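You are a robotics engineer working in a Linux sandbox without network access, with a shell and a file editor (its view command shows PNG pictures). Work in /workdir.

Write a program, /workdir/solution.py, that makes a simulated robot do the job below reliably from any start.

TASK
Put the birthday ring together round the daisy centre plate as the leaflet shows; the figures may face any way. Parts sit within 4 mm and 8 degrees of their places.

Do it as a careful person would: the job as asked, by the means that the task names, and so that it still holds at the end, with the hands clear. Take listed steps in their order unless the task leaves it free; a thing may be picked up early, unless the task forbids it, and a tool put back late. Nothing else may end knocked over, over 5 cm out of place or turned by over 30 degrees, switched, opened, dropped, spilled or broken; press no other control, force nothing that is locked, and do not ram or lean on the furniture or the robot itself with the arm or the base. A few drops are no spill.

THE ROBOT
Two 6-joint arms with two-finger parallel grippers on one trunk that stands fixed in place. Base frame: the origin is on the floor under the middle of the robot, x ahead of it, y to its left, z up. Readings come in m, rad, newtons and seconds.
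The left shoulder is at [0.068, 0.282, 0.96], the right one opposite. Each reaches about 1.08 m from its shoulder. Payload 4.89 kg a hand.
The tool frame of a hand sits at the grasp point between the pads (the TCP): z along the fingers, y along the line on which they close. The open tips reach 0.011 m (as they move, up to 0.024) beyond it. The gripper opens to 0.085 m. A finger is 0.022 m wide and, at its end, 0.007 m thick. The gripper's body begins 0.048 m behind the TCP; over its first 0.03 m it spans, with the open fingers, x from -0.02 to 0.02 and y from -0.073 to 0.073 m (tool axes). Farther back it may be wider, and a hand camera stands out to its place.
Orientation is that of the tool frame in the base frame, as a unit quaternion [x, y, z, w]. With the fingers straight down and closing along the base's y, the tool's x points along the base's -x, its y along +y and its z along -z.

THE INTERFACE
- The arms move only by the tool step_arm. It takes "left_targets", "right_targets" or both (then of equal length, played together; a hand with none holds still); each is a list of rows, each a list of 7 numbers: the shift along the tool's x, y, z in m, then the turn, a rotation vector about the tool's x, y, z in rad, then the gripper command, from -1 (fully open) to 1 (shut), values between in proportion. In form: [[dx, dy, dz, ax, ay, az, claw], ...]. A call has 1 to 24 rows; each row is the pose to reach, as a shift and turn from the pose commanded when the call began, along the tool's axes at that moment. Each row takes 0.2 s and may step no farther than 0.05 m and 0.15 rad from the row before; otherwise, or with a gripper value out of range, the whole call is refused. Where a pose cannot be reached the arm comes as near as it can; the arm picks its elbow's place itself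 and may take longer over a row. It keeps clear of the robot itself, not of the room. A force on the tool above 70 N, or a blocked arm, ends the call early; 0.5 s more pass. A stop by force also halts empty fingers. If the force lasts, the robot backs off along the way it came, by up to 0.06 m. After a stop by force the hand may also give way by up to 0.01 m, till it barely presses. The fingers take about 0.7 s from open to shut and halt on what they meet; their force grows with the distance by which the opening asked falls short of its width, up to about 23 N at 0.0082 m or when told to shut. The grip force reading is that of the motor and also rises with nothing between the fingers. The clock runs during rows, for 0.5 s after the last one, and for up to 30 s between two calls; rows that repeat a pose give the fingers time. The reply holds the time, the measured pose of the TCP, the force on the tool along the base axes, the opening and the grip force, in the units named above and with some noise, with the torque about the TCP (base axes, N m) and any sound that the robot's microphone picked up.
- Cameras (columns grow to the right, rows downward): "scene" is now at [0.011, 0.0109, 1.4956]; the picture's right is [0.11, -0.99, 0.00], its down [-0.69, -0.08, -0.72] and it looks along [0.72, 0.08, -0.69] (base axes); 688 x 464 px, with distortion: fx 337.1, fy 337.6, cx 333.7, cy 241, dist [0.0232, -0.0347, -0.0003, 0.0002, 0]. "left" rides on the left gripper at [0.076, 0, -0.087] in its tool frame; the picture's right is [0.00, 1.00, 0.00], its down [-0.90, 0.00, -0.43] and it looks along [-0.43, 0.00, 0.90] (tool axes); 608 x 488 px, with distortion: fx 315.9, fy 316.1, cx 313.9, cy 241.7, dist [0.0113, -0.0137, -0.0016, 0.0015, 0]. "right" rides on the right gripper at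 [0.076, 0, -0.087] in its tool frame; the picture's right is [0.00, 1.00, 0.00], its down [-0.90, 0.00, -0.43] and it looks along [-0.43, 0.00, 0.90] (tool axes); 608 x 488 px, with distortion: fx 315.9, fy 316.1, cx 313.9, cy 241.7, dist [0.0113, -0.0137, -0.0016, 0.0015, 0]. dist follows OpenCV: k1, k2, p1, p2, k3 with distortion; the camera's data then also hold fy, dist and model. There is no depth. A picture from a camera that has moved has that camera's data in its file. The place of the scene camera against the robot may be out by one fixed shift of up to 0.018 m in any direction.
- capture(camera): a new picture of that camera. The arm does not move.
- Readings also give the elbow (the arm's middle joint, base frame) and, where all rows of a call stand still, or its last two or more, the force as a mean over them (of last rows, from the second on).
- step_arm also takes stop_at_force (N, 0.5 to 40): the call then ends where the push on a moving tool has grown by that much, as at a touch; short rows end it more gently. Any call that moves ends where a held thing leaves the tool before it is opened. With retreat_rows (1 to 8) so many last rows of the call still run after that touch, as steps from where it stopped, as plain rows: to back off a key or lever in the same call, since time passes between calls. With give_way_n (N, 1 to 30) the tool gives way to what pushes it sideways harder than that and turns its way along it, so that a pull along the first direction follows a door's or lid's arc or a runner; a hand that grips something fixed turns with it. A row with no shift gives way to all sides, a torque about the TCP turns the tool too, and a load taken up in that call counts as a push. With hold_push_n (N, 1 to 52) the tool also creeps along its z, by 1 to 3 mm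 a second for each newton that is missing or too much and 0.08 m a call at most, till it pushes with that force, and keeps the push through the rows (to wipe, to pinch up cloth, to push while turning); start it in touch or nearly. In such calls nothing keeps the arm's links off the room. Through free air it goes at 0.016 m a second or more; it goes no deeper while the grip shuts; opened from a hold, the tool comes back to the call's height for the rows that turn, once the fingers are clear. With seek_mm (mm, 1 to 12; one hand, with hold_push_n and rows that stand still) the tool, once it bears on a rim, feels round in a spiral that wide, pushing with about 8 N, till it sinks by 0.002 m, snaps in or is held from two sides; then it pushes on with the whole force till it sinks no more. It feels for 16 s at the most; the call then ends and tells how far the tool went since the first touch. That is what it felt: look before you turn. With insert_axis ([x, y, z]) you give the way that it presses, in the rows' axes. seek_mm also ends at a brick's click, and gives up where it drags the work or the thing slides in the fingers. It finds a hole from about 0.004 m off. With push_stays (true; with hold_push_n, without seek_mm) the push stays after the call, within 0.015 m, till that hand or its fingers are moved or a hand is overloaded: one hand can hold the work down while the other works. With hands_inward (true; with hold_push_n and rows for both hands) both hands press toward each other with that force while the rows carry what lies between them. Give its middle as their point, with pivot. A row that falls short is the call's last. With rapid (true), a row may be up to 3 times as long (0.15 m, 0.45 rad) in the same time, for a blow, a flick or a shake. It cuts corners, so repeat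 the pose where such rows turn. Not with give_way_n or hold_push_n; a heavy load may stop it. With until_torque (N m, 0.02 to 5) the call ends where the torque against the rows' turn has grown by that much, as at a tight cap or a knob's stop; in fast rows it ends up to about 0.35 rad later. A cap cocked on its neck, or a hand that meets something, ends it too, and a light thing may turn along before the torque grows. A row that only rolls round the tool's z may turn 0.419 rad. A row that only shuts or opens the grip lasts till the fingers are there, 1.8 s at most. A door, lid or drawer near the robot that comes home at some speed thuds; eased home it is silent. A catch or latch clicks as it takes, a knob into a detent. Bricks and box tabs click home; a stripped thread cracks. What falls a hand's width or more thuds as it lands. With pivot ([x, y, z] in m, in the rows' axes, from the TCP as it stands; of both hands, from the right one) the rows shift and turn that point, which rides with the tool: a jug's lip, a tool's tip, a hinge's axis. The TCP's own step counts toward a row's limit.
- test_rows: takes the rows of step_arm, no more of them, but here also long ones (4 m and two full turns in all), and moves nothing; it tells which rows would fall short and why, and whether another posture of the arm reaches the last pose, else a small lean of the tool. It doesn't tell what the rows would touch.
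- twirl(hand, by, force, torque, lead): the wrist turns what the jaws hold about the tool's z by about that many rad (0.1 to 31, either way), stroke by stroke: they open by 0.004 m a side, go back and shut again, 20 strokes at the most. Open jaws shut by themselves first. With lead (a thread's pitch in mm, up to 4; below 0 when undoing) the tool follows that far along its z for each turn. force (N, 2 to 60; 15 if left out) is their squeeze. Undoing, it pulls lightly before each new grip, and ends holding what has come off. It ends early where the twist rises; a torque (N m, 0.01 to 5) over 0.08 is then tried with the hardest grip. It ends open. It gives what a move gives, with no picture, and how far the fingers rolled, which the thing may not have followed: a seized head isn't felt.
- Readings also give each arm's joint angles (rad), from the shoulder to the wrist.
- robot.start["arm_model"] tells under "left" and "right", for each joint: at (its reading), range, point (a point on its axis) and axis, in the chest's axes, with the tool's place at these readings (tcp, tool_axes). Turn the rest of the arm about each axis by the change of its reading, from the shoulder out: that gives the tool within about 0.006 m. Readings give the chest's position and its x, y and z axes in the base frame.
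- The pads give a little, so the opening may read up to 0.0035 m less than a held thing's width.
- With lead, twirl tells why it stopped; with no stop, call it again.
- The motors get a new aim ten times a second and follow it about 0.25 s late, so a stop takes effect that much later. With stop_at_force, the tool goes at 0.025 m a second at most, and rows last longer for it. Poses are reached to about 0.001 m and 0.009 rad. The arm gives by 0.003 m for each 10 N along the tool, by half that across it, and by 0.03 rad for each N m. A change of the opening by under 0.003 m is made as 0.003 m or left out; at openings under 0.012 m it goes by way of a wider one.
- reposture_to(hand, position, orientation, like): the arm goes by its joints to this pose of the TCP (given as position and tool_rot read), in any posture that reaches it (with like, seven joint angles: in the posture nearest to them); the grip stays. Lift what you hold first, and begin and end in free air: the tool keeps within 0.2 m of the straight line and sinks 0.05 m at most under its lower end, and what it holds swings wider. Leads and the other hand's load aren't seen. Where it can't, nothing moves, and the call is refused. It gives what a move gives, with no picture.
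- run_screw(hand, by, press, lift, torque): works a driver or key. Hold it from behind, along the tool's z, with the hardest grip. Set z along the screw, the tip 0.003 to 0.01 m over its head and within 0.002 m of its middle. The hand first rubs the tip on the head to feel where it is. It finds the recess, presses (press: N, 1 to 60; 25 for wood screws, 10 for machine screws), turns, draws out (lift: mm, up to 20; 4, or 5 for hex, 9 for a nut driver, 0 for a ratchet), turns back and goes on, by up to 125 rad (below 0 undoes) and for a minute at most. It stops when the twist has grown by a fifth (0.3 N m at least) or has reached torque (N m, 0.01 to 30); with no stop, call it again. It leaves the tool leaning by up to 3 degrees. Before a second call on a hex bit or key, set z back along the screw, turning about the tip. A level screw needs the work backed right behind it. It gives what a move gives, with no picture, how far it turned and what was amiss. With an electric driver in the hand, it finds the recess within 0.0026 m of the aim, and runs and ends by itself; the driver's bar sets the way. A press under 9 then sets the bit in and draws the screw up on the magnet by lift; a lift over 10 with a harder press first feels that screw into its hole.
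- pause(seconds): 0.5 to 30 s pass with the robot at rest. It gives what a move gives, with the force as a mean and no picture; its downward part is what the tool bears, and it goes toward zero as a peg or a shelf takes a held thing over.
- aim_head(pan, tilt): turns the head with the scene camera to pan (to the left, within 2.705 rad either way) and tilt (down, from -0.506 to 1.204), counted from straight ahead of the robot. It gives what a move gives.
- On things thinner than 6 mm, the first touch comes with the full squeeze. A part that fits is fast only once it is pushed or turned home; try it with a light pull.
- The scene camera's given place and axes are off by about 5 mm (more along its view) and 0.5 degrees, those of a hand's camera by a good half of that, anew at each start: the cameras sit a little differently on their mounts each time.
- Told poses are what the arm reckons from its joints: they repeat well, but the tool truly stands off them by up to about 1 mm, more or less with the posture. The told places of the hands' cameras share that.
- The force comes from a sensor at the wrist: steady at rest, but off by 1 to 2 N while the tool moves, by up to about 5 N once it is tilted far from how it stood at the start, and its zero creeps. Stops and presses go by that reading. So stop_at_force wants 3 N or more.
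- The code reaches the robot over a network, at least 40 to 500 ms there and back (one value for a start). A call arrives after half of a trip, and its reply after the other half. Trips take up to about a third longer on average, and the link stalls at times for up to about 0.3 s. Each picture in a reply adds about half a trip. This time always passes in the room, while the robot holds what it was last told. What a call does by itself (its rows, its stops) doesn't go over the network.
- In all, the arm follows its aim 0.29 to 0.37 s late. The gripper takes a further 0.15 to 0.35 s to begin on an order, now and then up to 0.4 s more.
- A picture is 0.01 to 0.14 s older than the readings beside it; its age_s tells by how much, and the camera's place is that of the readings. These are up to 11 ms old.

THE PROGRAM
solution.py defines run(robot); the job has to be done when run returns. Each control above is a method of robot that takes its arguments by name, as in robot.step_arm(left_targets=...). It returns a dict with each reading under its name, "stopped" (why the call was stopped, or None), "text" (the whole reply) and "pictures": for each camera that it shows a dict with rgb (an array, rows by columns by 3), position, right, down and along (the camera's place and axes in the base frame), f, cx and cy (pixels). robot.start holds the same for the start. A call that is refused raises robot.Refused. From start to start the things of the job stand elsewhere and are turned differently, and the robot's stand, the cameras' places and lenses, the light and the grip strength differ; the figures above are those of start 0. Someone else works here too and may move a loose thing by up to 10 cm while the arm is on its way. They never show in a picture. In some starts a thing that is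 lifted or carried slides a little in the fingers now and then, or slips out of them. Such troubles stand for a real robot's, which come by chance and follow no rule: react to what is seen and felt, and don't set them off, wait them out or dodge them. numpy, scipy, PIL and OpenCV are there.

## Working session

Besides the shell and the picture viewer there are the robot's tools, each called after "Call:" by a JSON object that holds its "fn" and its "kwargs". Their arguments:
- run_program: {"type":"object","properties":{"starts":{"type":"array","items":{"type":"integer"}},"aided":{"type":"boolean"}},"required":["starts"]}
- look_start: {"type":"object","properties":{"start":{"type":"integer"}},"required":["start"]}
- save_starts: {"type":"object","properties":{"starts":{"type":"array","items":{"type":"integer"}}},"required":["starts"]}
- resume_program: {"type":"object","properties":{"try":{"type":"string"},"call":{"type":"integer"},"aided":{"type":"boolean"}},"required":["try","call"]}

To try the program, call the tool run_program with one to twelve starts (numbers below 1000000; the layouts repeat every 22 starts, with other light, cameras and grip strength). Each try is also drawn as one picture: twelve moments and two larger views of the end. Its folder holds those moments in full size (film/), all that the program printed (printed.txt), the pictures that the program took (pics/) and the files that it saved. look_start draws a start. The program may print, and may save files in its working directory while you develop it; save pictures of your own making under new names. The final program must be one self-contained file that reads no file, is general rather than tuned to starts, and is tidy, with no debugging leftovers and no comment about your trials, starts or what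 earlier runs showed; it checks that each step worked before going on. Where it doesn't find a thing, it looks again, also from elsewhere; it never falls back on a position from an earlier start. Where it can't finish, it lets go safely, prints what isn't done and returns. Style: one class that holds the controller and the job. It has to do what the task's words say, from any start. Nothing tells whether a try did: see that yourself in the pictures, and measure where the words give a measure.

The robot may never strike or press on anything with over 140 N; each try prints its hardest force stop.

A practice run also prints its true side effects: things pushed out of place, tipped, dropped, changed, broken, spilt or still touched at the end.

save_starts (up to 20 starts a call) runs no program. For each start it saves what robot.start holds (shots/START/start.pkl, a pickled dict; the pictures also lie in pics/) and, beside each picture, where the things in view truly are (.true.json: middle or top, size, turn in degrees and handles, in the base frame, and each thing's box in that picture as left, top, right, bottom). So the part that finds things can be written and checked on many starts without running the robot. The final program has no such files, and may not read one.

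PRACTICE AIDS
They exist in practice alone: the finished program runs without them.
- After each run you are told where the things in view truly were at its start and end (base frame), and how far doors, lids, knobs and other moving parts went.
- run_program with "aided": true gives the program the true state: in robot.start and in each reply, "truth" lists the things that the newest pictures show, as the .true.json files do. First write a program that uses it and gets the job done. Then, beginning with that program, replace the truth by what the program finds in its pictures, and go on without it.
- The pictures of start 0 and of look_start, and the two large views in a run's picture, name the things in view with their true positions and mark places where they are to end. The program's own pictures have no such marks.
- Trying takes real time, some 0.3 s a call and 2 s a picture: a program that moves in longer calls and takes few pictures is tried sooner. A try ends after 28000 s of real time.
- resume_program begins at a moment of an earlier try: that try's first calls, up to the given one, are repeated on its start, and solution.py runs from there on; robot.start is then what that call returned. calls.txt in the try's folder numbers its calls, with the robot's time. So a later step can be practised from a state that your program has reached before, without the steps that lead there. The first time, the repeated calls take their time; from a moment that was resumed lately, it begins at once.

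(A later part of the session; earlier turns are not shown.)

```bash
cd /workdir; sed -n 1,420p solution.py
```

```text
"""Put the birthday ring together round the daisy centre plate.

The hand cameras survey the table and calibrate themselves on the large parts. Every part is
located by fitting its outline to the pictures, carried with a grip that is checked for reach and
clearance, lowered until it is felt to sit, and looked at again before the next one is fetched.

Lengths are in metres and angles in radians; only the drawings of shapes are in millimetres.
"""
from types import SimpleNamespace as Record

import cv2
import numpy as np
from scipy import ndimage
from scipy.spatial.transform import Rotation

MM = 0.001
UP = np.array([0.0, 0.0, 1.0])
HANDS = ('left', 'right')

# The leaflet: the pieces anticlockwise as seen from above, what each part goes onto, and the steps.
RING_ORDER = ('yellow', 'orange', 'blue', 'green')
TAKEN_BY = {**dict.fromkeys(RING_ORDER, ('plate',)), 'holder': RING_ORDER, 'candle': ('holder',),
            'daisy': ('yellow',), 'heart': ('green',), 'fir': ('blue',), 'ladybird': ('orange',)}
PIECE_STEPS = (('yellow', 'green'), ('blue', 'orange'))
STEPS = (*PIECE_STEPS, ('holder',), ('daisy', 'heart'), ('fir', 'ladybird'), ('candle',))


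def unit(v):
    return v / np.maximum(np.linalg.norm(v, axis=-1, keepdims=True), 1e-12)


def wrap(angle):
    return (angle + np.pi) % (2 * np.pi) - np.pi


def turn(axis, angle):
    """Rotation matrices about the axis 'x', 'y' or 'z', one for each angle."""
    vectors = np.multiply.outer(angle, np.eye(3)['xyz'.index(axis)])
    return Rotation.from_rotvec(vectors.reshape(-1, 3)).as_matrix().reshape(np.shape(angle) + (3, 3))


def heading(axes):
    """Turn about the vertical of a thing that stands upright."""
    return np.arctan2(axes[1, 0], axes[0, 0])


def grid(*ranges):
    """All combinations of the given values, one to a row."""
    return np.stack(np.meshgrid(*ranges, indexing='ij'), -1).reshape(-1, len(ranges))


# ------------------------------------------------------------------------------------- shapes
# A loft is a pair of matching outlines, anticlockwise about the way from the first to the second.

def arc(radius, start, end, count):
    angles = np.linspace(start, end, count)
    return radius * np.c_[np.cos(angles), np.sin(angles)]


def circle(radius, centre=(0, 0), count=32):
    return arc(radius, 0, 2 * np.pi, count + 1)[:-1] + centre


def level(outline, z):
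    return np.c_[outline, np.full(len(outline), z)] * MM


def prism(outline, bottom, top):
    return level(outline, bottom), level(outline, top)


def cone(low_radius, bottom, high_radius, top):
    return level(circle(low_radius), bottom), level(circle(high_radius), top)


def slab(outline, thickness=8.0):
    """An upright flat piece whose outline is drawn in x and z."""
    return tuple(face @ turn('x', np.pi / 2).T for face in prism(outline, -thickness / 2, thickness / 2))


def box(x0, x1, y0, y1, bottom, top):
    return prism([(x0, y0), (x1, y0), (x1, y1), (x0, y1)], bottom, top)


def face_normals(loft):
    low, high = loft
    sides = unit(np.cross(np.roll(low, -1, 0) - low, high - low))
    return sides, unit(high.mean(0) - low.mean(0))


def half_spaces(lofts):
    """Faces of convex lofts as rows (normal, offset); the first two of each are its caps."""
    solids = []
    for low, high in lofts:
        sides, axis = face_normals((low, high))
        solids.append(np.vstack([[*-axis, -axis @ low[0]], [*axis, axis @ high[0]],
                                 np.c_[sides, (sides * low).sum(1)]]))
    most = max(map(len, solids))
    return np.array([np.pad(faces, ((0, most - len(faces)), (0, 0)), 'edge') for faces in solids])


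def depth_outside(solids, points):
    """How far each point lies outside each convex solid; negative within."""
    return np.stack([(points @ faces[:, :3].T - faces[:, 3]).max(1) for faces in solids], 1)


def rim_samples(rim, sides, cap, step):
    """Rows (point, tangent, normal, normal, is_crease) spread evenly round a closed outline."""
    spans = np.roll(rim, -1, 0) - rim
    lengths = np.linalg.norm(spans, axis=1)
    ends = np.cumsum(lengths)
    along = np.arange(min(step, ends[-1]) / 2, ends[-1], step)
    i = np.searchsorted(ends, along)
    points = rim[i] + spans[i] * (1 - (ends[i] - along) / lengths[i])[:, None]
    return np.c_[points, unit(spans[i]), sides[i], np.tile(cap, (len(i), 1)), np.ones(len(i))]


def loft_samples(loft, step):
    """Samples of every edge of a loft, in the form that rim_samples gives."""
    low, high = loft
    sides, axis = face_normals(loft)
    before = np.roll(sides, 1, 0)
    count = int(np.linalg.norm(high[0] - low[0]) / step)
    rows = [rim_samples(low, sides, -axis, step), rim_samples(high, sides, axis, step)]
    for share in (np.arange(count) + 0.5) / max(count, 1):
        rows.append(np.c_[low + share * (high - low), unit(high - low), before, sides,
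                          (before * sides).sum(1) < 0.8])
    return np.vstack(rows)


def make_shape(patches, level_mm, plain=(), outer=None, marks=(), hollows=(), step=2.0, folds=1, smooth=False):
    """Describe a part for the cameras and for the planner.

    patches gives its convex lofts by colour; it is sought by the first colour at the height
    level_mm. plain are lofts of no telling colour and hollows are free of the colours. outer stands
    in for the lofts' edges, marks are outlines on level faces, and folds tells how often the shape
    repeats in a full turn (0 for a round one). A smooth shape shows no edges but its outline.
    """
    lofts = [loft for patch in patches.values() for loft in patch] + list(plain)
    solids = half_spaces(lofts)
    rows = [rim_samples(mark, np.tile(UP, (len(mark), 1)), UP, step * MM) for mark in marks]
    if outer is not None:
        rows.append(loft_samples(outer, step * MM))
    else:
        for i, loft in enumerate(lofts):
            samples = loft_samples(loft, step * MM)
            others = np.delete(depth_outside(solids, samples[:, :3]), i, 1)
            rows.append(samples[(others > 0.2 * MM).all(1)])
    corners = [np.vstack(loft) for loft in lofts]
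    points = np.vstack(corners)
    shape = Record(level=level_mm * MM, folds=folds, edges=np.vstack(rows), solids=solids, corners=corners,
                   points=points, height=points[:, 2].max(), radius=np.linalg.norm(points[:, :2], axis=1).max(),
                   colour=next(iter(patches)), hollows=half_spaces(hollows) if hollows else None, patches={})
    shape.edges[:, 12] *= not smooth
    across = np.arange(-shape.radius, shape.radius, max(shape.radius / 10, 2 * MM))
    probes = grid(across, across, np.arange(shape.level % (3 * MM), shape.height, 3 * MM))
    for colour, patch in patches.items():
        rest = [loft for loft in lofts if not any(loft is own for own in patch)]
        own = Record(solids=half_spaces(patch), rest=half_spaces(rest) if rest else None)
        inside = probes[within(shape, own.solids, probes, 0.4 * MM)]
        own.probes = inside[np.linspace(0, len(inside) - 1, 80).astype(int)]
        shape.patches[colour] = own
    return shape


def within(shape, solids, points, depth):
    """Which points lie so deep in the shape's given solids and outside its hollows."""
    inside = (depth_outside(solids, points) < -depth).any(1)
    return inside if shape.hollows is None else inside & (depth_outside(shape.hollows, points) > depth).all(1)


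RING_INNER, RING_MIDDLE, RING_OUTER, RING_HEIGHT = 65.2, 90.0, 114.7, 20.0
HOLE_ANGLE, HOLE_RADIUS, HOLE_FLOOR, CUP_FLOOR = np.pi / 8, 8.35, 7.0, 5.0
RACK_HOLES, RACK_FLOOR = grid([-60, 0, 60], [-79.5, -26.5, 26.5, 79.5]), 4.0


def hole_centre(side):
    """Centre of a piece's hole for a holder (side -1) or a figure (side 1), in mm."""
    return RING_MIDDLE * np.array([np.cos(HOLE_ANGLE) - 1, side * np.sin(HOLE_ANGLE)])


def piece_shape(colour):
    """A quarter of the ring; its origin is under its middle and x points outward."""
    origin = np.array([RING_MIDDLE, 0])
    inner_end, outer_end = (np.pi / 4 - 0.88 / r for r in (RING_INNER, RING_OUTER))
    notch = np.array([(80.6, 10.3), (80.6, -10.3)])
    neck = 5.26 / RING_INNER
    outline = np.vstack([arc(RING_OUTER, -outer_end, outer_end, 37), arc(RING_INNER, inner_end, neck, 13),
                         notch, arc(RING_INNER, -neck, -inner_end, 13)]) - origin
    outside, inside = arc(RING_OUTER, -outer_end, outer_end, 9), arc(RING_INNER, -inner_end, inner_end, 9)
    sectors = [prism(np.array([outside[i], outside[i + 1], inside[i + 1], inside[i]]) - origin, 0, RING_HEIGHT)
               for i in range(8)]
    holes = [circle(HOLE_RADIUS, hole_centre(side)) for side in (-1, 1)]
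    slot = np.array([(64, -5), *notch[::-1], (64, 5)]) - origin
    return make_shape({colour: sectors}, RING_HEIGHT - 0.5, outer=prism(outline, 0, RING_HEIGHT), step=3.5,
                      marks=[level(hole, RING_HEIGHT) for hole in holes],
                      hollows=[prism(gap, 0, 2 * RING_HEIGHT) for gap in (*holes, slot)])


def plate_shape():
    tenon = prism([(64.9, -4.3), (79.6, -8.9), (79.6, 8.9), (64.9, 4.3)], 0, RING_HEIGHT)
    tenons = [tuple(face @ axes.T for face in tenon) for axes in turn('z', np.arange(4) * np.pi / 2)]
    off_petal = wrap(np.arange(128) * np.pi / 8) / 8
    petals = 31 * np.cos(off_petal) + np.sqrt(np.maximum(11.4 ** 2 - (31 * np.sin(off_petal)) ** 2, 0))
    flower = circle(1, count=128) * petals[:, None]
    return make_shape({'wood': [prism(circle(64.2, count=72), 0, 8), *tenons]}, 7.5, step=3.0, folds=4,
                      marks=[level(circle(13.8), 8.8), level(flower, 8.8)], hollows=[prism(circle(42), 0, 16)])


def rack_shape():
    holes = [circle(9, centre) for centre in RACK_HOLES]
    return make_shape({'brown': [box(-85, 85, -105, 105, 0, 14.2)]}, 13.5, step=4.0, folds=2,
                      marks=[level(hole, 14.2) for hole in holes[4:8]], hollows=[prism(hole, 0, 28) for hole in holes])


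def make_shapes():
    peg = cone(7.8, 0, 7.8, 21)
    holder = [cone(14, 13, 14, 14), cone(7.8, 14, 7.8, 22.8), cone(7.8, 22.8, 6.6, 23.8)]
    skirts = [cone(13.5, 30.6, 7, 42), cone(10.7, 40.3, 4.7, 49.5), cone(8.1, 47.3, 0.5, 61.5)]
    heart = [slab(circle(9, (-7.6, 39))), slab(circle(9, (7.6, 39))),
             slab([(0, 20), (15, 33.9), (0, 43.5), (-15, 33.9)])]
    daisy = [slab(circle(6.1, centre + (0, 35.8), 20)) for centre in arc(10.8, np.pi / 2, 13 * np.pi / 6, 6)]
    shapes = {colour: piece_shape(colour) for colour in RING_ORDER}
    shapes.update(
        plate=plate_shape(), rack=rack_shape(),
        holder=make_shape({'brass': holder}, 13.5, [cone(7.8, 0, 7.8, 13)], folds=0),
        candle=make_shape({'cream': [cone(6, 0.2, 6, 65.5), cone(5.7, 65.5, 0.9, 70)]}, 45, [cone(0.8, 70, 0.8, 74.5)],
                          step=1.5, folds=0, smooth=True),
        fir=make_shape({'green': skirts}, 36, [peg, cone(9.2, 20.4, 9.2, 30.6)], folds=0),
        heart=make_shape({'pink': heart, 'beech': [peg]}, 37, folds=2),
        daisy=make_shape({'beech': [peg], 'pale': daisy}, 3.5, [slab(circle(8, (0, 35.8)))], folds=2),
        ladybird=make_shape({'red': [slab(circle(14.5, (0, 35.6)))], 'beech': [peg]}, 35,
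                            [slab(circle(7.5, (0, 51)))], folds=2))
    return shapes


SHAPES = make_shapes()


def make_thing(kind, position, axes):
    """A part in a pose; host is the part of the ring that it sits on, and mark how sure its finding is."""
    return Record(kind=kind, shape=SHAPES[kind], position=np.array(position, float), axes=np.array(axes, float),
                  host=None, mark=0.0)


def is_small(thing):
    return thing.shape.radius < 0.03


def is_upright(thing):
    return thing.axes[2, 2] > 0.99


def in_base(thing, points):
    return points @ thing.axes.T + thing.position


def middle(thing):
    return in_base(thing, UP * thing.shape.height / 2)


def top(thing):
    return in_base(thing, thing.shape.points)[:, 2].max()


def leaning(yaw, lean, spin):
    """Axes of a part that is spun about its own axis and then leans toward the bearing yaw."""
    return turn('z', yaw) @ turn('y', lean) @ turn('z', spin)


def attitude(thing):
    """The part's yaw, lean and spin; a flat figure's spin is rounded so that it leans on its edge or its face."""
    x, y, z = thing.axes[:, 2]
    yaw, lean = np.arctan2(y, x), np.arctan2(np.hypot(x, y), z)
    spin = heading(leaning(yaw, lean, 0).T @ thing.axes)
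    return yaw, lean, np.round(spin / (np.pi / 2)) * np.pi / 2 if thing.shape.folds else spin


def resting(kind, place, axes):
    """A part with these axes whose middle is over the place and whose lowest point is at its height."""
    thing = make_thing(kind, place, axes)
    thing.position -= (*(middle(thing) - place)[:2], (thing.shape.points @ axes[2]).min())
    return thing


def seat(kind, host):
    """A part of this kind where it belongs on its host; a plate's x points at the yellow piece."""
    axes = host.axes
    if kind in RING_ORDER:
        axes = axes @ turn('z', RING_ORDER.index(kind) * np.pi / 2)
        return make_thing(kind, host.position + axes[:, 0] * RING_MIDDLE * MM, axes)
    place = (0, 0, CUP_FLOOR) if kind == 'candle' else (*hole_centre(-1 if kind == 'holder' else 1), HOLE_FLOOR)
    return make_thing(kind, in_base(host, np.array(place) * MM), axes)


def quarter_turns(plate):
    return [make_thing('plate', plate.position, plate.axes @ axes) for axes in turn('z', np.arange(4) * np.pi / 2)]


def sits(thing, host):
    """Whether the part is in its place on the host."""
    place = seat(thing.kind, host)
    turned = abs(heading(place.axes.T @ thing.axes)) if thing.kind in RING_ORDER else 0
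    return np.linalg.norm(thing.position - place.position) < 3.2 * MM and turned < np.radians(5) and is_upright(thing)


def rests_on(thing, other):
    return thing.host is not None and (thing.host is other or rests_on(thing.host, other))


def clash(thing, other):
    """Whether two parts would take up the same room."""
    if other is thing.host or other.kind == 'rack' and is_small(thing):
        return False
    core = in_base(thing, thing.shape.patches[thing.shape.colour].probes)
    return within(other.shape, other.shape.solids, (core - other.position) @ other.axes, 0).mean() > 0.25


# ------------------------------------------------------------------------------------- pictures

# Ranges of hue in degrees, of saturation and of brightness against the table; brass and wax also glare.
ANY = (-999, 999)
COLOURS = {
    'yellow': [((38, 68), (0.42, 2), (0.7, 9))],
    'orange': [((15, 34), (0.42, 2), (1.1, 9)), ((15, 32), (0.7, 2), (0.6, 9))],
    'blue': [((205, 240), (0.25, 2), (0.3, 9))],
    'green': [((92, 150), (0.18, 2), (0.2, 9))],
    'pink': [((-50, -6), (0.15, 0.65), (0.45, 9))],
    'red': [((-10, 13), (0.38, 2), (0.25, 9))],
    'brown': [((14, 29), (0.25, 0.6), (0.3, 1.15))],
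    'wood': [((28, 75), (0.1, 0.6), (0.8, 9))],
    'beech': [((22, 46), (0.28, 0.8), (0.25, 1.9))],
    'cream': [((33, 70), (0.12, 0.45), (0.55, 9)), (ANY, (-1, 0.2), (1.08, 9))],
    'tinted': [(ANY, (0.17, 2), (0.25, 9))],
    'pale': [(ANY, (-1, 0.33), (0.5, 9))],
    'brass': [((28, 66), (0.5, 2), (0.25, 9)), (ANY, (-1, 0.5), (1.35, 9))],
}
# The ranges that hold instead where the picture is burnt out.
BURNT_COLOURS = {
    'yellow': [((43, 68), (0.25, 2), ANY)],
    'orange': [((15, 46), (0.3, 2), ANY)],
    'pink': [((-70, -3), (0.08, 0.65), ANY)],
    'wood': [((28, 75), (0.06, 0.5), ANY)],
    'cream': [((33, 70), (0.08, 0.45), ANY), (ANY, (-1, 0.2), (1.08, 9))],
    'brass': [((28, 66), (0.35, 2), ANY), (ANY, (-1, 0.5), (1.1, 9))],
}
PROFILE_STEP = 0.5      # pixels between the samples of a search line across an edge
FAINTEST_EDGE = 4.0     # grey levels per pixel
USUAL_BRIGHTNESS = 175  # grey level that a tenth of a well exposed picture exceeds


def brightened(rgb):
    """The picture in floats, brought up to a usual brightness if it is dark."""
    rgb = np.asarray(rgb, np.float32)[..., :3]
    return np.minimum(rgb * np.clip(USUAL_BRIGHTNESS / (np.percentile(rgb, 90) + 1), 1, 10), 255).astype(np.float32)


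def project(view, points):
    """Pixels at which the view shows base-frame points."""
    q = (points - view.position) @ view.axes
    depth = np.maximum(q[..., 2], 1e-3)
    x, y = q[..., 0] / depth, q[..., 1] / depth
    k1, k2, p1, p2, k3 = view.distortion
    r2 = np.minimum(x * x + y * y, 2.0)
    gain = 1 + r2 * (k1 + r2 * (k2 + r2 * k3))
    x, y = np.clip(x, -3, 3), np.clip(y, -3, 3)
    bent = np.stack([x * gain + 2 * p1 * x * y + p2 * (r2 + 2 * x * x),
                     y * gain + 2 * p2 * x * y + p1 * (r2 + 2 * y * y)], -1)
    return bent * view.focal + view.centre


def sample(image, pixels):
    """Values of an image at any array of pixels; zero outside it."""
    count = pixels.size // 2
    where = np.zeros((count // 512 + 1, 512, 2), np.float32)
    where.reshape(-1, 2)[:count] = pixels.reshape(-1, 2)
    values = cv2.remap(image, where, None, cv2.INTER_LINEAR).reshape(-1, *image.shape[2:])
    return values[:count].reshape(pixels.shape[:-1] + image.shape[2:])


def silhouette(view, clouds, margin):
    """Mask of what the convex point clouds cover in the view, widened by so many pixels."""
    mask = np.zeros(view.rgb.shape[:2], np.uint8)
    for cloud in clouds:
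        ahead = cloud[(cloud - view.position) @ view.axes[:, 2] > 0.01]
        if len(ahead) > 2:
            cv2.fillConvexPoly(mask, cv2.convexHull(np.round(project(view, ahead)).astype(np.int32)), 1)
    return cv2.dilate(mask, cv2.getStructuringElement(cv2.MORPH_ELLIPSE, (2 * margin + 1,) * 2)) > 0


def in_ranges(view, choices):
    """How well each pixel lies in any of the sets of ranges, from 0 to 1."""
    return np.max([np.prod([np.clip(np.minimum(channel - low, high - channel) / soft + 0.5, 0, 1)
                            for channel, (low, high), soft in zip(view.hsv, ranges, (6, 0.1, 0.12))], 0)
                   for ranges in choices], 0).astype(np.float32)


def likeness(view, colour):
    """How well each pixel matches a named colour, from 0 to 1; the last two answers are kept."""
    if colour not in view.likeness:
        match = in_ranges(view, COLOURS[colour])
        if colour in BURNT_COLOURS:
            match += view.burnt * (in_ranges(view, BURNT_COLOURS[colour]) - match)
        view.likeness = dict([*view.likeness.items(), (colour, match)][-2:])
    return view.likeness[colour]


def hidden_by(thing, solids, eye, points, margin, inset=0.4 * MM):
    """Which points these solids of the thing hide from the eye, with sides out by the margin, caps in by the inset."""
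    eye, points = (eye - thing.position) @ thing.axes, (points - thing.position) @ thing.axes
    rays = points - eye
    centre = UP * thing.shape.height / 2
    nearest = eye + rays * np.clip(rays @ (centre - eye) / (rays * rays).sum(1), 0, 1)[:, None]
    near = np.linalg.norm(nearest - centre, axis=1) < np.hypot(thing.shape.radius, centre[2]) + 3 * MM
    hidden = np.zeros(len(points), bool)
    if near.any():
        room = solids[..., 3] - solids[..., :3] @ eye + np.where(np.arange(solids.shape[1]) < 2, -inset, margin)
        rate = np.einsum('sfk,nk->nsf', solids[..., :3], rays[near])
        time = room / np.where(np.abs(rate) < 1e-12, 1e-12, rate)
        enter, leave = np.where(rate <= -1e-12, time, 0).max(-1), np.where(rate > -1e-12, time, 1).min(-1)
```

View /workdir/w/b.png

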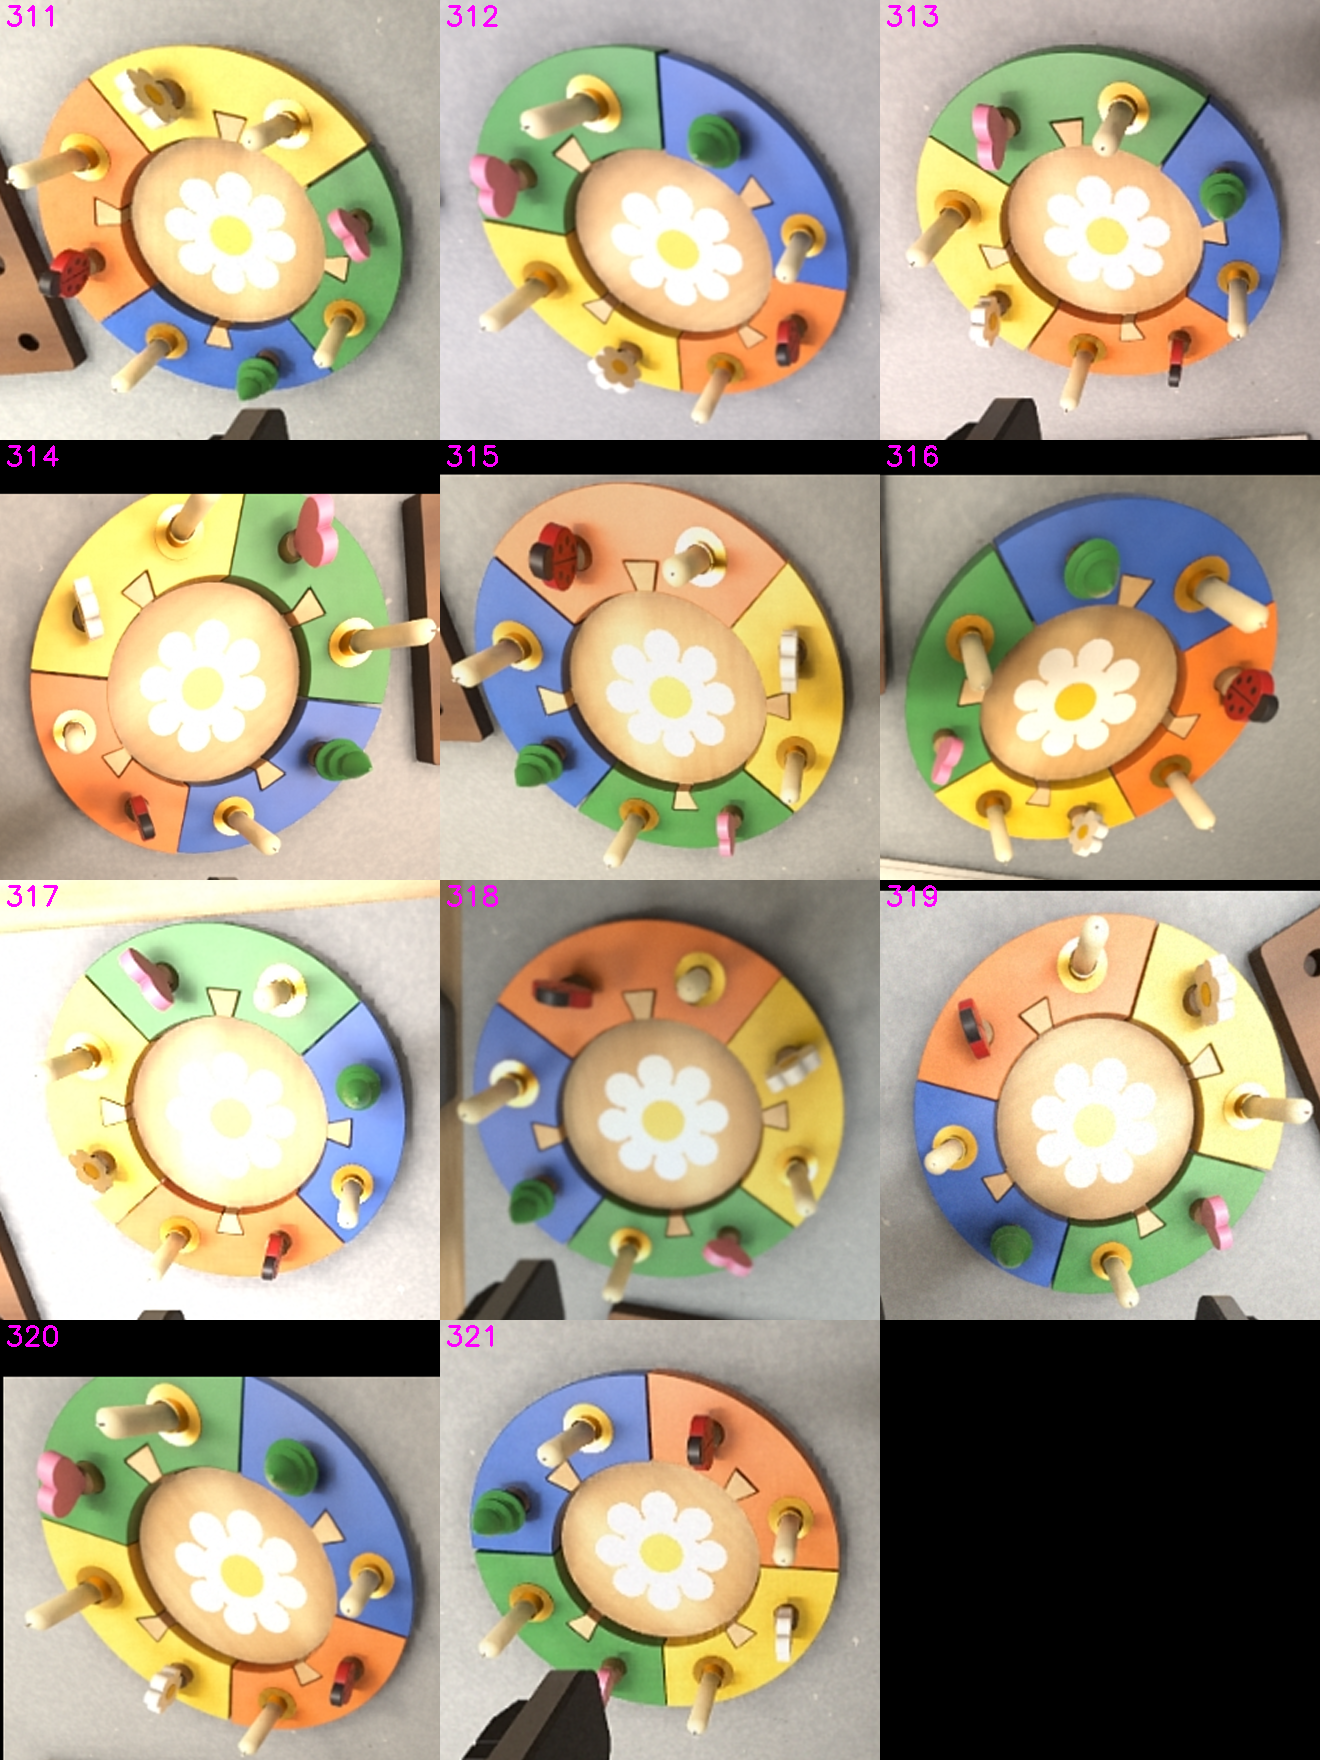

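```bash
cd /workdir; sed -n 420,900p solution.py
```

```text
        enter, leave = np.where(rate <= -1e-12, time, 0).max(-1), np.where(rate > -1e-12, time, 1).min(-1)
        hidden[near] = (np.maximum(enter, 0) < np.minimum(leave, 1)).any(1)
    return hidden


def in_sight(view, points, blockers):
    """Which points show in the view, clear of the gripper and of the blocking things."""
    seen = sample(view.free, project(view, points)) > 0.99
    for blocker in blockers:
        seen[seen] = ~hidden_by(blocker, blocker.shape.solids, view.position, points[seen], MM, 2 * MM)
    return seen


def share_of(matches, telling):
    """The share of samples that match; a miss counts only as much as the picture tells there."""
    return np.sum(matches) / max(np.maximum(matches, telling).sum(), 1)


def colour_share(thing, views, others):
    """The share of the thing's worst matching patch that has its colour; patches that hardly show are left out."""
    shares = []
    for colour, patch in thing.shape.patches.items():
        values, weights, probes = [], [], in_base(thing, patch.probes)
        for view in views:
            seen = in_sight(view, probes, others)
            if patch.rest is not None:
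                seen[seen] = ~hidden_by(thing, patch.rest, view.position, probes[seen], 0)
            pixels = project(view, probes[seen])
            values.extend(sample(likeness(view, colour), pixels))
            weights.extend(sample(view.telling, pixels))
        if len(values) >= len(probes) * len(views) / 4:
            shares.append(share_of(values, weights))
    return min(shares, default=0.0)


def scan_edges(thing, view, others, reach):
    """Search lines across the thing's visible edges, each so many pixels long to either side.

    Gives the edge points, the pixels that each moves along its line for a metre of shift in x, y
    and z, the picture's contrast along the lines, and how much the picture tells at the points.
    """
    edges = thing.shape.edges
    toward = (view.position - thing.position) @ thing.axes - edges[:, :3]
    first, second = (toward * edges[:, 6:9]).sum(1) > 0, (toward * edges[:, 9:12]).sum(1) > 0
    edges = edges[(first != second) | (first & second & (edges[:, 12] > 0))]
    points, tangents = in_base(thing, edges[:, :3]), edges[:, 3:6] @ thing.axes.T
    side_on = np.linalg.norm(np.cross(unit(points - view.position), tangents), axis=1) > 0.25
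    seen = in_sight(view, points, others) & side_on
    seen[seen] = ~hidden_by(thing, thing.shape.solids, view.position, points[seen], -0.25 * MM)
    points, tangents = points[seen], tangents[seen]
    pixels = project(view, points)
    slopes = (project(view, points[:, None] + 1e-4 * np.eye(3)) - pixels[:, None]) / 1e-4
    along = unit(np.einsum('nk,nkj->nj', tangents, slopes))
    across = along[:, ::-1] * (1, -1)
    offsets = np.arange(-reach - 2, reach + 2.01, PROFILE_STEP)
    lines = pixels[:, None] + offsets[:, None] * across[:, None]
    colours = sum(sample(view.rgb, lines + shift * along[:, None]) for shift in (-1, 0, 1)) / 3
    change = ndimage.gaussian_filter1d(colours, 0.7 / PROFILE_STEP, axis=1, order=1) / PROFILE_STEP
    contrast = np.linalg.norm(change, axis=-1) * (sample(view.free, lines) > 0.99)
    return Record(points=points, slope=np.einsum('nkj,nj->nk', slopes, across), offsets=offsets, contrast=contrast,
                  telling=sample(view.telling, pixels))


def join_scans(scans):
    return Record(offsets=scans[0].offsets, **{name: np.concatenate([getattr(scan, name) for scan in scans])
                                               for name in ('points', 'slope', 'contrast', 'telling')})


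def motion_slopes(scan, origin):
    """Pixels along each search line for a shift and for a turn about the origin."""
    return np.c_[scan.slope, np.cross(scan.points - origin, scan.slope)]


def nearest_edges(scan, expected, window):
    """Offset of the best edge near the expected offset on each line, and whether there is one."""
    g = scan.contrast
    before, after = np.roll(g, 1, 1), np.roll(g, -1, 1)
    away = (scan.offsets - np.reshape(expected, (-1, 1))) / window
    merit = g * ((g >= before) & (g > after) & (np.abs(away) <= 1) & (before > 0) & (after > 0)) * np.exp(-away ** 2)
    best = np.arange(len(g)), merit.argmax(1)
    shift = 0.5 * (before - after)[best] / np.minimum((before - 2 * g + after)[best], -1e-6)
    return scan.offsets[best[1]] + PROFILE_STEP * shift, (merit[best] > 0) & (g[best] > FAINTEST_EDGE)


def best_motion(scan, slopes, motions):
    """The one of the trial motions that lays the most edge points on edges of the picture."""
    strength = ndimage.gaussian_filter1d(scan.contrast / (scan.contrast + 15), 0.5 / PROFILE_STEP, axis=1)
    index = np.round((motions @ slopes.T - scan.offsets[0]) / PROFILE_STEP).astype(int)
    scores = strength[np.arange(len(slopes)), np.clip(index, 0, len(scan.offsets) - 1)].sum(1)
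    return motions[scores.argmax()]


def trial_motions(shape, shift, angle):
    """Shifts and turns on the table, up to the given ones, in steps of about a millimetre."""
    steps = np.arange(-shift, shift + 1e-9, MM)
    count = 0 if shape.folds == 0 else int(np.ceil(angle * shape.radius / (1.2 * MM)))
    return grid(steps, steps, [0], [0], [0], np.linspace(-angle, angle, 2 * count + 1) * (count > 0))


def solve(slopes, offsets, spread, so_far):
    """Robust least-squares step for parameters of the given spread, already moved by so_far."""
    scaled = slopes * spread
    pull = np.divide(so_far, spread, out=np.zeros(len(spread)), where=spread > 0)
    weights = np.ones(len(offsets))
    for softness in (1.5, 1.0, 0.6, 0.4, 0.4, 0.4):
        step = np.linalg.solve(scaled.T * weights @ scaled + np.eye(len(spread)), scaled.T * weights @ offsets - pull)
        weights = 1 / (1 + ((offsets - scaled @ step) / softness) ** 2)
    return step * spread


def displace(thing, motion):
    """Shift the thing and turn it about its middle."""
    centre = middle(thing) + motion[:3]
    thing.axes = Rotation.from_rotvec(motion[3:]).as_matrix() @ thing.axes
    thing.position = thing.position + centre - middle(thing)


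def fit_edges(thing, views, others, spread, trials=None, frame=np.eye(3)):
    """Move the thing so that its edges lie on those of the pictures.

    spread gives the likely shift and turn along the axes of the frame, and trials are motions in
    that frame to choose the beginning from. Returns the share of edge points that then match and
    their number.
    """
    basis = np.kron(np.eye(2), frame)
    if trials is not None:
        scan = join_scans([scan_edges(thing, view, others, 20) for view in views])
        displace(thing, basis @ best_motion(scan, motion_slopes(scan, middle(thing)) @ basis, trials))
    so_far = np.zeros(6)
    for window in (3.0, 2.0, 1.5):
        scan = join_scans([scan_edges(thing, view, others, 3) for view in views])
        offsets, found = nearest_edges(scan, 0, window)
        slopes = motion_slopes(scan, middle(thing)) @ basis
        step = solve(slopes[found], offsets[found], np.asarray(spread, float), so_far)
        displace(thing, basis @ step)
        so_far += step
    matched = found & (np.abs(offsets - slopes @ step) < 0.9)
    return share_of(matched, scan.telling), len(matched)


def mark_fit(thing, views, others, spread, trials):
    """Fit the thing to the views and mark it, from 0 to 1, by how well its edges and colours then match."""
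    share, count = fit_edges(thing, views, others, spread, trials)
    thing.mark = share * count / (count + 10) * min(colour_share(thing, views, others) / 0.5, 1)


def views_of(thing, views, others, most):
    """The nearest views that show the thing; none unless there are two."""
    probes = in_base(thing, np.vstack([patch.probes for patch in thing.shape.patches.values()]))
    showing = [view for view in views if in_sight(view, probes, others).mean() > 0.3]
    showing.sort(key=lambda view: np.linalg.norm(view.position - thing.position))
    return showing[:most] if len(showing) > 1 else []


def surest(things):
    return sorted(things, key=lambda thing: -thing.mark)


# ------------------------------------------------------------------------------------- maps of the table

CELL = 0.002
MAP_X, MAP_Y = np.arange(0.48, 1.24, CELL), np.arange(-0.62, 0.74, CELL)
MAP = grid(MAP_X, MAP_Y).reshape(len(MAP_X), len(MAP_Y), 2)


def map_pixels(view, z):
    """Where the view shows each cell of the map at this height, kept for later calls."""
    if z not in view.map_pixels:
        sparse = cv2.resize(MAP, None, fx=0.25, fy=0.25, interpolation=cv2.INTER_AREA)
        pixels = project(view, np.dstack([sparse, np.full(sparse.shape[:2], z)]))
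        view.map_pixels = {z: cv2.resize(pixels.astype(np.float32), MAP.shape[1::-1])}
    return view.map_pixels[z]


def colour_map(views, colour, z):
    """For each cell at this height, the share of the views showing it that see the colour there."""
    total, count = np.zeros((2,) + MAP.shape[:2], np.float32)
    for view in views:
        pixels = map_pixels(view, z)
        total += sample(likeness(view, colour) * view.free, pixels)
        count += sample(np.maximum(likeness(view, colour), view.telling) * view.free, pixels)
    return total / (count + 0.3)


def section(shape, axes, z, half):
    """Picture, seen from above, of where the shape has its colour at this height over its origin."""
    steps = np.arange(-2 * half - 0.5, 2 * half + 1) * CELL / 2
    inside = within(shape, shape.patches[shape.colour].solids, grid(steps, steps, [z]) @ axes, 0)
    return inside.reshape(2 * half + 1, 2, 2 * half + 1, 2).mean((1, 3)).astype(np.float32)


def match_section(seen, allowed, inside, folds, radius, most):
    """The best places and turns of a section among the allowed cells of a colour map."""
    rim = cv2.dilate(inside, cv2.getStructuringElement(cv2.MORPH_ELLIPSE, (9, 9))) - inside
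    kernel = inside / inside.sum() - 0.7 * rim / rim.sum()
    half = len(kernel) // 2
    best, turns = np.full(seen.shape, -1.0, np.float32), np.zeros(seen.shape)
    rows, columns = np.nonzero((seen > 0.3) & allowed)
    if not len(rows):
        return []
    window = np.s_[max(rows.min() - half, 0):rows.max() + half, max(columns.min() - half, 0):columns.max() + half]
    count = int(np.ceil(2 * np.pi * radius / folds / (4 * CELL))) if folds else 1
    for angle in np.arange(count) * 2 * np.pi / max(folds, 1) / count:
        turned = cv2.warpAffine(kernel, cv2.getRotationMatrix2D((half, half), np.degrees(angle), 1), kernel.shape)
        score = cv2.filter2D(seen[window], -1, turned, borderType=cv2.BORDER_CONSTANT)
        turns[window][score > best[window]] = angle
        best[window] = np.maximum(best[window], score)
    places = []
    best[~allowed] = -1
    while len(places) < most and best.max() > 0.15:
        cell = np.unravel_index(best.argmax(), best.shape)
        places.append((MAP[cell], turns[cell]))
        best[np.linalg.norm(MAP - MAP[cell], axis=-1) < max(0.6 * radius, 0.014)] = -1
    return places


LEAFLET_WIDTH, LEAFLET_HEIGHT, LEAFLET_LEAN = 0.42, 0.28, 0.42


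def step_maps(views, z):
    """Maps of the colour's change along x and along y, and of the rise in brightness along x."""
    totals, count = np.zeros((3,) + MAP.shape[:2], np.float32), np.zeros(MAP.shape[:2], np.float32)
    for view in views:
        pixels = map_pixels(view, z)
        shown = cv2.erode(sample(view.free, pixels), np.ones((9, 9), np.uint8)) > 0.99
        colour = np.log(sample(view.rgb, pixels) + 10)
        changes = [np.linalg.norm(ndimage.correlate1d(colour, [-1, 0, 1], axis), axis=-1) for axis in (0, 1)]
        rise = ndimage.correlate1d(colour.mean(-1), np.array([0, -1.5, -1.5, 0, 1, 1, 1]) / 3, 0)
        totals += np.minimum([*changes, rise], 0.15) / 0.15 * shown
        count += shown
    return totals / np.maximum(count, 1), count > 0


def find_table(views, z):
    """The table's front and left edges and the foot of each leaflet that stands on it."""
    (across_x, across_y, rise), shown = step_maps(views, z)
    rows, columns = (MAP_X > 0.52) & (MAP_X < 0.72), (MAP_Y > -0.3) & (MAP_Y < 0.45)
    front = MAP_X[rows][np.percentile(across_x[rows][:, columns], 35, axis=1).argmax()]
    rows, columns = (MAP_X > front + 0.02) & (MAP_X < 1.1), (MAP_Y > 0.4) & (MAP_Y < 0.7)
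    left = MAP_Y[columns][np.percentile(across_y[rows][:, columns], 35, axis=0).argmax()]
    evidence = ((np.maximum(rise, 0) - 0.35) * shown).astype(np.float32)
    half = int(LEAFLET_WIDTH / 2 / CELL)
    line = np.zeros((2 * half + 1,) * 2, np.float32)
    line[half] = 1 / len(line)
    angles = np.arange(-0.4, 0.41, 0.0125)
    scores = np.array([cv2.filter2D(evidence[MAP_X > 0.84], -1, cv2.warpAffine(
        line, cv2.getRotationMatrix2D((half, half), np.degrees(angle), 1), line.shape),
        borderType=cv2.BORDER_CONSTANT) for angle in angles])
    cells = MAP[MAP_X > 0.84]
    scores[:, cells[..., 0] < 0.94] = -1
    leaflets = []
    while scores.max() > 0.15:
        angle, *cell = np.unravel_index(scores.argmax(), scores.shape)
        foot = cells[tuple(cell)]
        leaflets.append(Record(position=np.array([*foot, z]), axes=turn('z', angles[angle])))
        scores[:, np.abs(cells[..., 1] - foot[1]) < 0.9 * LEAFLET_WIDTH] = -1
    return front, left, leaflets


def table_top(table):
    """Mask of the map's cells that lie on the table and before the leaflets."""
    mask = (MAP[..., 0] > table.front) & (MAP[..., 1] < table.left) & (MAP[..., 0] < 1.16)
    for leaflet in table.leaflets:
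        local = (MAP - leaflet.position[:2]) @ leaflet.axes[:2, :2]
        mask &= (local[..., 0] < -0.005) | (np.abs(local[..., 1]) > LEAFLET_WIDTH / 2 + 0.005)
    return mask


def cells_of(points):
    """Map column and row of base-frame points, as pixels."""
    return (points[..., 1::-1] - (MAP_Y[0], MAP_X[0])) / CELL


def height_map(things, floor):
    """How high the things stand over the floor in each cell."""
    heights = np.zeros(MAP.shape[:2], np.float32)
    for thing in things:
        for cloud in thing.shape.corners if not is_small(thing) else [thing.shape.points]:
            cloud = in_base(thing, cloud)
            outline = cv2.convexHull(np.round(cells_of(cloud) * 16).astype(np.int32))
            top = np.ceil((cloud[:, 2].max() - floor - 0.4 * MM) / MM) * MM
            np.maximum(heights, cv2.fillConvexPoly(np.zeros_like(heights), outline, top, shift=4), out=heights)
    return heights


def distance_to(mask):
    return cv2.distanceTransform((~mask).astype(np.uint8), cv2.DIST_L2, 5) * CELL


def inland_map(table):
    """How far each cell lies from the table's edges and from the leaflets."""
    return distance_to(~table_top(table) | (MAP[..., 0] > 1.1))


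# ------------------------------------------------------------------------------------- parts that have fallen

DIRECTIONS = 8              # in which edges are told apart
SEARCH_REACH, SEARCH_STEP = 0.028, 0.002


def attitudes(shape):
    """Axes for every way in which a small part may stand, lean or lie, a few millimetres apart at its ends."""
    step = 0.0065 / max(shape.height / 2, 1.2 * shape.radius)
    steepest = np.pi if shape.height < 2 * shape.radius else 2.15
    angles = [(yaw, 0.0, 0.0) for yaw in (np.arange(0, np.pi, 0.35) if shape.folds else [0.0])]
    for lean in np.linspace(0, steepest, int(steepest / step) + 2)[1:]:
        yaws = np.linspace(0, 2 * np.pi, int(2 * np.pi * np.sin(lean) / step) + 1, endpoint=False)
        angles += [(yaw, lean, spin) for yaw in yaws for spin in ((0.0, np.pi / 2) if shape.folds else (0.0,))]
    return leaning(*np.transpose(angles))


def propped_poses(guess, floor):
    """A large part at the place of the guess, propped up on each of its sides in turn."""
    return [resting(guess.kind, (*middle(guess)[:2], floor), leaning(yaw, lean, heading(guess.axes) - yaw))
            for lean in (0.22, 0.44) for yaw in YAWS[::2]]


def colour_spots(views, colour, table, most):
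    """Places over the table where the views agree on a small patch of the colour, the plainest first."""
    response = np.zeros(MAP.shape[:2], np.float32)
    for z in table.z + np.arange(0.006, 0.04, 0.008):
        seen = colour_map(views, colour, z)
        response = np.maximum(response, cv2.blur(seen, (4, 4)) - cv2.blur(seen, (21, 21)))
    costs = np.where(table_top(table) & (response > 0.15) & (distance_to(table.clutter) > 0.012), -response, np.inf)
    cells = MAP.reshape(-1, 2)
    return cells[cheapest_apart(cells, costs.ravel(), SEARCH_REACH, most)]


def evidence_maps(view, colours):
    """Pictures of how strongly edges run in each direction, then of the likeness to each colour."""
    dx, dy = (cv2.Sobel(cv2.GaussianBlur(view.rgb, (0, 0), 0.7), -1, *order) / 8 for order in ((1, 0), (0, 1)))
    contrast = np.array([np.linalg.norm(dy * np.cos(angle) - dx * np.sin(angle), axis=-1)
                         for angle in np.arange(DIRECTIONS) * np.pi / DIRECTIONS], np.float32)
    strength = contrast / (contrast + 10)
    maps = [*(strength - np.roll(strength, DIRECTIONS // 2, 0)), *(0.3 * likeness(view, colour) for colour in colours)]
    return np.array([cv2.GaussianBlur(image * view.free, (0, 0), 1.2) for image in maps])


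def template(thing, view):
    """Rows (column, row, evidence map) of the thing's outline and colours, counted from its middle's pixel."""
    edges = thing.shape.edges
    toward = (view.position - thing.position) @ thing.axes - edges[:, :3]
    edges = edges[((toward * edges[:, 6:9]).sum(1) > 0) != ((toward * edges[:, 9:12]).sum(1) > 0)]
    beyond = 2 * in_base(thing, edges[:, :3]) - view.position
    edges = edges[~hidden_by(thing, thing.shape.solids, view.position, beyond, -0.25 * MM)]
    edges = edges[np.linspace(0, len(edges) - 1, 48).astype(int)]
    probes = [patch.probes[2::5] for patch in thing.shape.patches.values()]
    points = np.vstack([edges[:, :3] + 1e-4 * edges[:, 3:6], edges[:, :3], *probes, UP * thing.shape.height / 2])
    pixels = project(view, in_base(thing, points))
    dx, dy = (pixels[:48] - pixels[48:96]).T
    maps = [np.round(np.arctan2(dy, dx) * DIRECTIONS / np.pi) % DIRECTIONS]
    maps += [np.full(len(patch), DIRECTIONS + i) for i, patch in enumerate(probes)]
    return np.round(np.c_[pixels[48:-1] - pixels[-1], np.concatenate(maps)]).astype(int)


def search_poses(kind, spot, views, floor, supports, most):
    """The poses near a spot, in any attitude, that best match the views; supports maps the heights to rest on."""
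    shape = SHAPES[kind]
    across = np.arange(-SEARCH_REACH, SEARCH_REACH + 1e-6, SEARCH_STEP)
    centres = grid(spot[0] + across, spot[1] + across, floor + np.arange(0.004, 0.058, SEARCH_STEP))
    centre = np.array([*spot, floor + 0.02])
    spread = np.ones((2 * int(shape.height / 2 / CELL) + 1,) * 2, np.uint8)
    highest = floor + sample(cv2.dilate(supports, spread), cells_of(centres)) + SEARCH_STEP
    lookups = []
    for view in views:
        pixels = np.round(project(view, centres)).astype(int)
        low, size = pixels.min(0), np.ptp(pixels, axis=0) + 1
        shift = np.float32([[1, 0, 100 - low[0]], [0, 1, 100 - low[1]]])
        crops = [cv2.warpAffine(image, shift, size + 200) for image in evidence_maps(view, shape.patches)]
        lookups.append((np.lib.stride_tricks.sliding_window_view(crops, size[::-1], (1, 2)), pixels - low))
    poses = []
    for axes in attitudes(shape):
        pose = make_thing(kind, centre - axes[:, 2] * shape.height / 2, axes)
        lowest = centres[:, 2] + in_base(pose, shape.points)[:, 2].min() - centre[2]
        allowed = np.flatnonzero((lowest > floor - SEARCH_STEP) & (lowest < highest))
        scores = np.zeros(len(allowed))
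        for view, (windows, pixels) in zip(views, lookups):
            columns, rows, maps = np.clip(template(pose, view), -100, 100).T
            scores += windows[maps, rows + 100, columns + 100].mean(0)[pixels[allowed, 1], pixels[allowed, 0]]
        pose.position += centres[allowed[scores.argmax()]] - centre
        pose.mark = scores.max()
        poses.append(pose)
    traits = [np.r_[pose.axes[:, 2], np.abs(pose.axes[:, 0]) * (shape.folds > 0), 30 * middle(pose)] for pose in poses]
    return [poses[i] for i in cheapest_apart(np.array(traits), -np.array([pose.mark for pose in poses]), 0.45, most)]


# ------------------------------------------------------------------------------------- the robot's body
# A stance is (x, y, z, yaw, tilt) of a hand whose fingers close along a level line. At yaw 0 and
# tilt 0 they point down with the camera toward the robot; a positive tilt points them ahead.

FULL_OPENING, PAD_WIDTH = 0.085, 0.022
FINGER_GAP = 0.006          # between an open pad and the part
SIDE = {'left': 1, 'right': -1}
UPPER_ARM, FOREARM, WRIST_OFFSET, WRIST_LINK, HAND_LENGTH = 0.425, 0.392, 0.134, 0.1, 0.242
MOST_STRETCH, MOST_ROLL, MOST_TILT = 0.809, 2.85, 1.05
CAMERA = np.array([0.076, 0, -0.087])
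PALM = np.vstack(box(-22, 22, -44, 44, -85, -48))


def claw_for(opening):
    return float(np.clip(1 - 2 * opening / FULL_OPENING, -1, 1))


def finger_tip(opening):
    """How far the finger tips reach beyond the grasp point."""
    return np.sqrt(0.0575 ** 2 - (opening / 2 - 0.0055) ** 2) - 0.033


def finger_lofts(opening):
    """One finger's pad, its backing and the links that carry it, in the tool frame."""
    pad, tip = opening / 2 / MM, finger_tip(opening) / MM

    def cut(half, inner, outer, z):
        return level([(-half, inner), (half, inner), (half, outer), (-half, outer)], z)

    knuckle = cut(20, pad, pad + 31, tip - 46)
    return [(cut(11, pad, pad + 14, tip - 7), cut(11, pad, pad + 7, tip)),
            box(-11, 11, pad, pad + 14, tip - 36, tip - 7),
            (knuckle, cut(14, pad, pad + 16, tip - 36)),
            (cut(20, 0, 56 + 0.4 * pad, -78), knuckle)]


def finger_clouds(opening):
    return [np.vstack(loft) * (1, side, 1) for loft in finger_lofts(opening) for side in (1, -1)]


def surface_points(loft, step):
    """Points spread over the faces of a four-sided loft."""
    low, high = loft
    spans = low[1] - low[0], low[3] - low[0], high[0] - low[0]
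    counts = [int(np.ceil(np.linalg.norm(span) / step)) + 1 for span in spans]
    shares = grid(*[np.linspace(0, 1, count) for count in counts])
    a, b, c = shares[(shares % 1 == 0).any(1)].T[..., None]
    corners = low[:, None] * (1 - c) + high[:, None] * c
    return (corners[0] * (1 - a) + corners[1] * a) * (1 - b) + (corners[3] * (1 - a) + corners[2] * a) * b


def hand_points(opening):
    """Points on the fingers, the gripper's body and the camera, in the tool frame."""
    finger = np.vstack([surface_points(loft, step)
                        for loft, step in zip(finger_lofts(opening), (0.006, 0.008, 0.012, 0.02))])
    body = [box(-38, 38, -46, 46, -125, -70), box(-24, 24, -46, 46, -70, -46), box(-62, -38, -30, 30, -128, -77),
            box(38, 64, -12, 12, -120, -92), box(62, 100, -20, 20, -118, -80)]
    return np.vstack([finger, finger * (1, -1, 1), *[surface_points(loft, 0.016) for loft in body]])


def tool_axes(stances):
    return turn('z', stances[..., 3]) @ turn('y', -stances[..., 4]) * (-1, 1, -1)


def stance_of(position, axes):
    yaw = np.arctan2(-axes[..., 0, 1], axes[..., 1, 1])
    tilt = np.arctan2(axes[..., 0, 2] * np.cos(yaw) + axes[..., 1, 2] * np.sin(yaw), -axes[..., 2, 2])
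    return np.concatenate([position, yaw[..., None], tilt[..., None]], -1)


def raised(stances, lift):
    return stances + np.multiply.outer(lift, (0, 0, 1, 0, 0))


def posture(hand, stances):
    """How the arm stands for each stance: its bearing, stretch and wrist roll, and balls round its links."""
    axes = tool_axes(stances)
    along, side = axes[..., 2], SIDE[hand]
    shoulder = np.array([0.06, 0.42 * side, 0.96])
    wrist = stances[..., :3] - HAND_LENGTH * along
    offset = wrist - shoulder
    bearing = np.arctan2(offset[..., 1], offset[..., 0]) + side * np.arcsin(
        np.minimum(WRIST_OFFSET / np.linalg.norm(offset[..., :2], axis=-1), 1))
    sideways = turn('z', bearing)[..., 1]
    link = unit(np.cross(along, sideways))
    knee = wrist - WRIST_LINK * link
    forearm_end = knee + side * WRIST_OFFSET * sideways
    stretch = np.linalg.norm(forearm_end - shoulder, axis=-1, keepdims=True)
    outward = (forearm_end - shoulder) / stretch
    run = np.minimum((stretch ** 2 + UPPER_ARM ** 2 - FOREARM ** 2) / (2 * stretch), UPPER_ARM)
    elbow = shoulder + outward * run + np.cross(outward, sideways) * np.sqrt(UPPER_ARM ** 2 - run ** 2)
    balls = [(wrist + 0.08 * along, 0.042), (wrist, 0.055), (knee, 0.055), ((knee + forearm_end) / 2, 0.045),
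             (forearm_end - side * 0.007 * sideways, 0.065)]
    balls += [(forearm_end + share * (elbow - forearm_end), 0.048) for share in (0.2, 0.4, 0.6)]
    centres, radii = zip(*balls)
```

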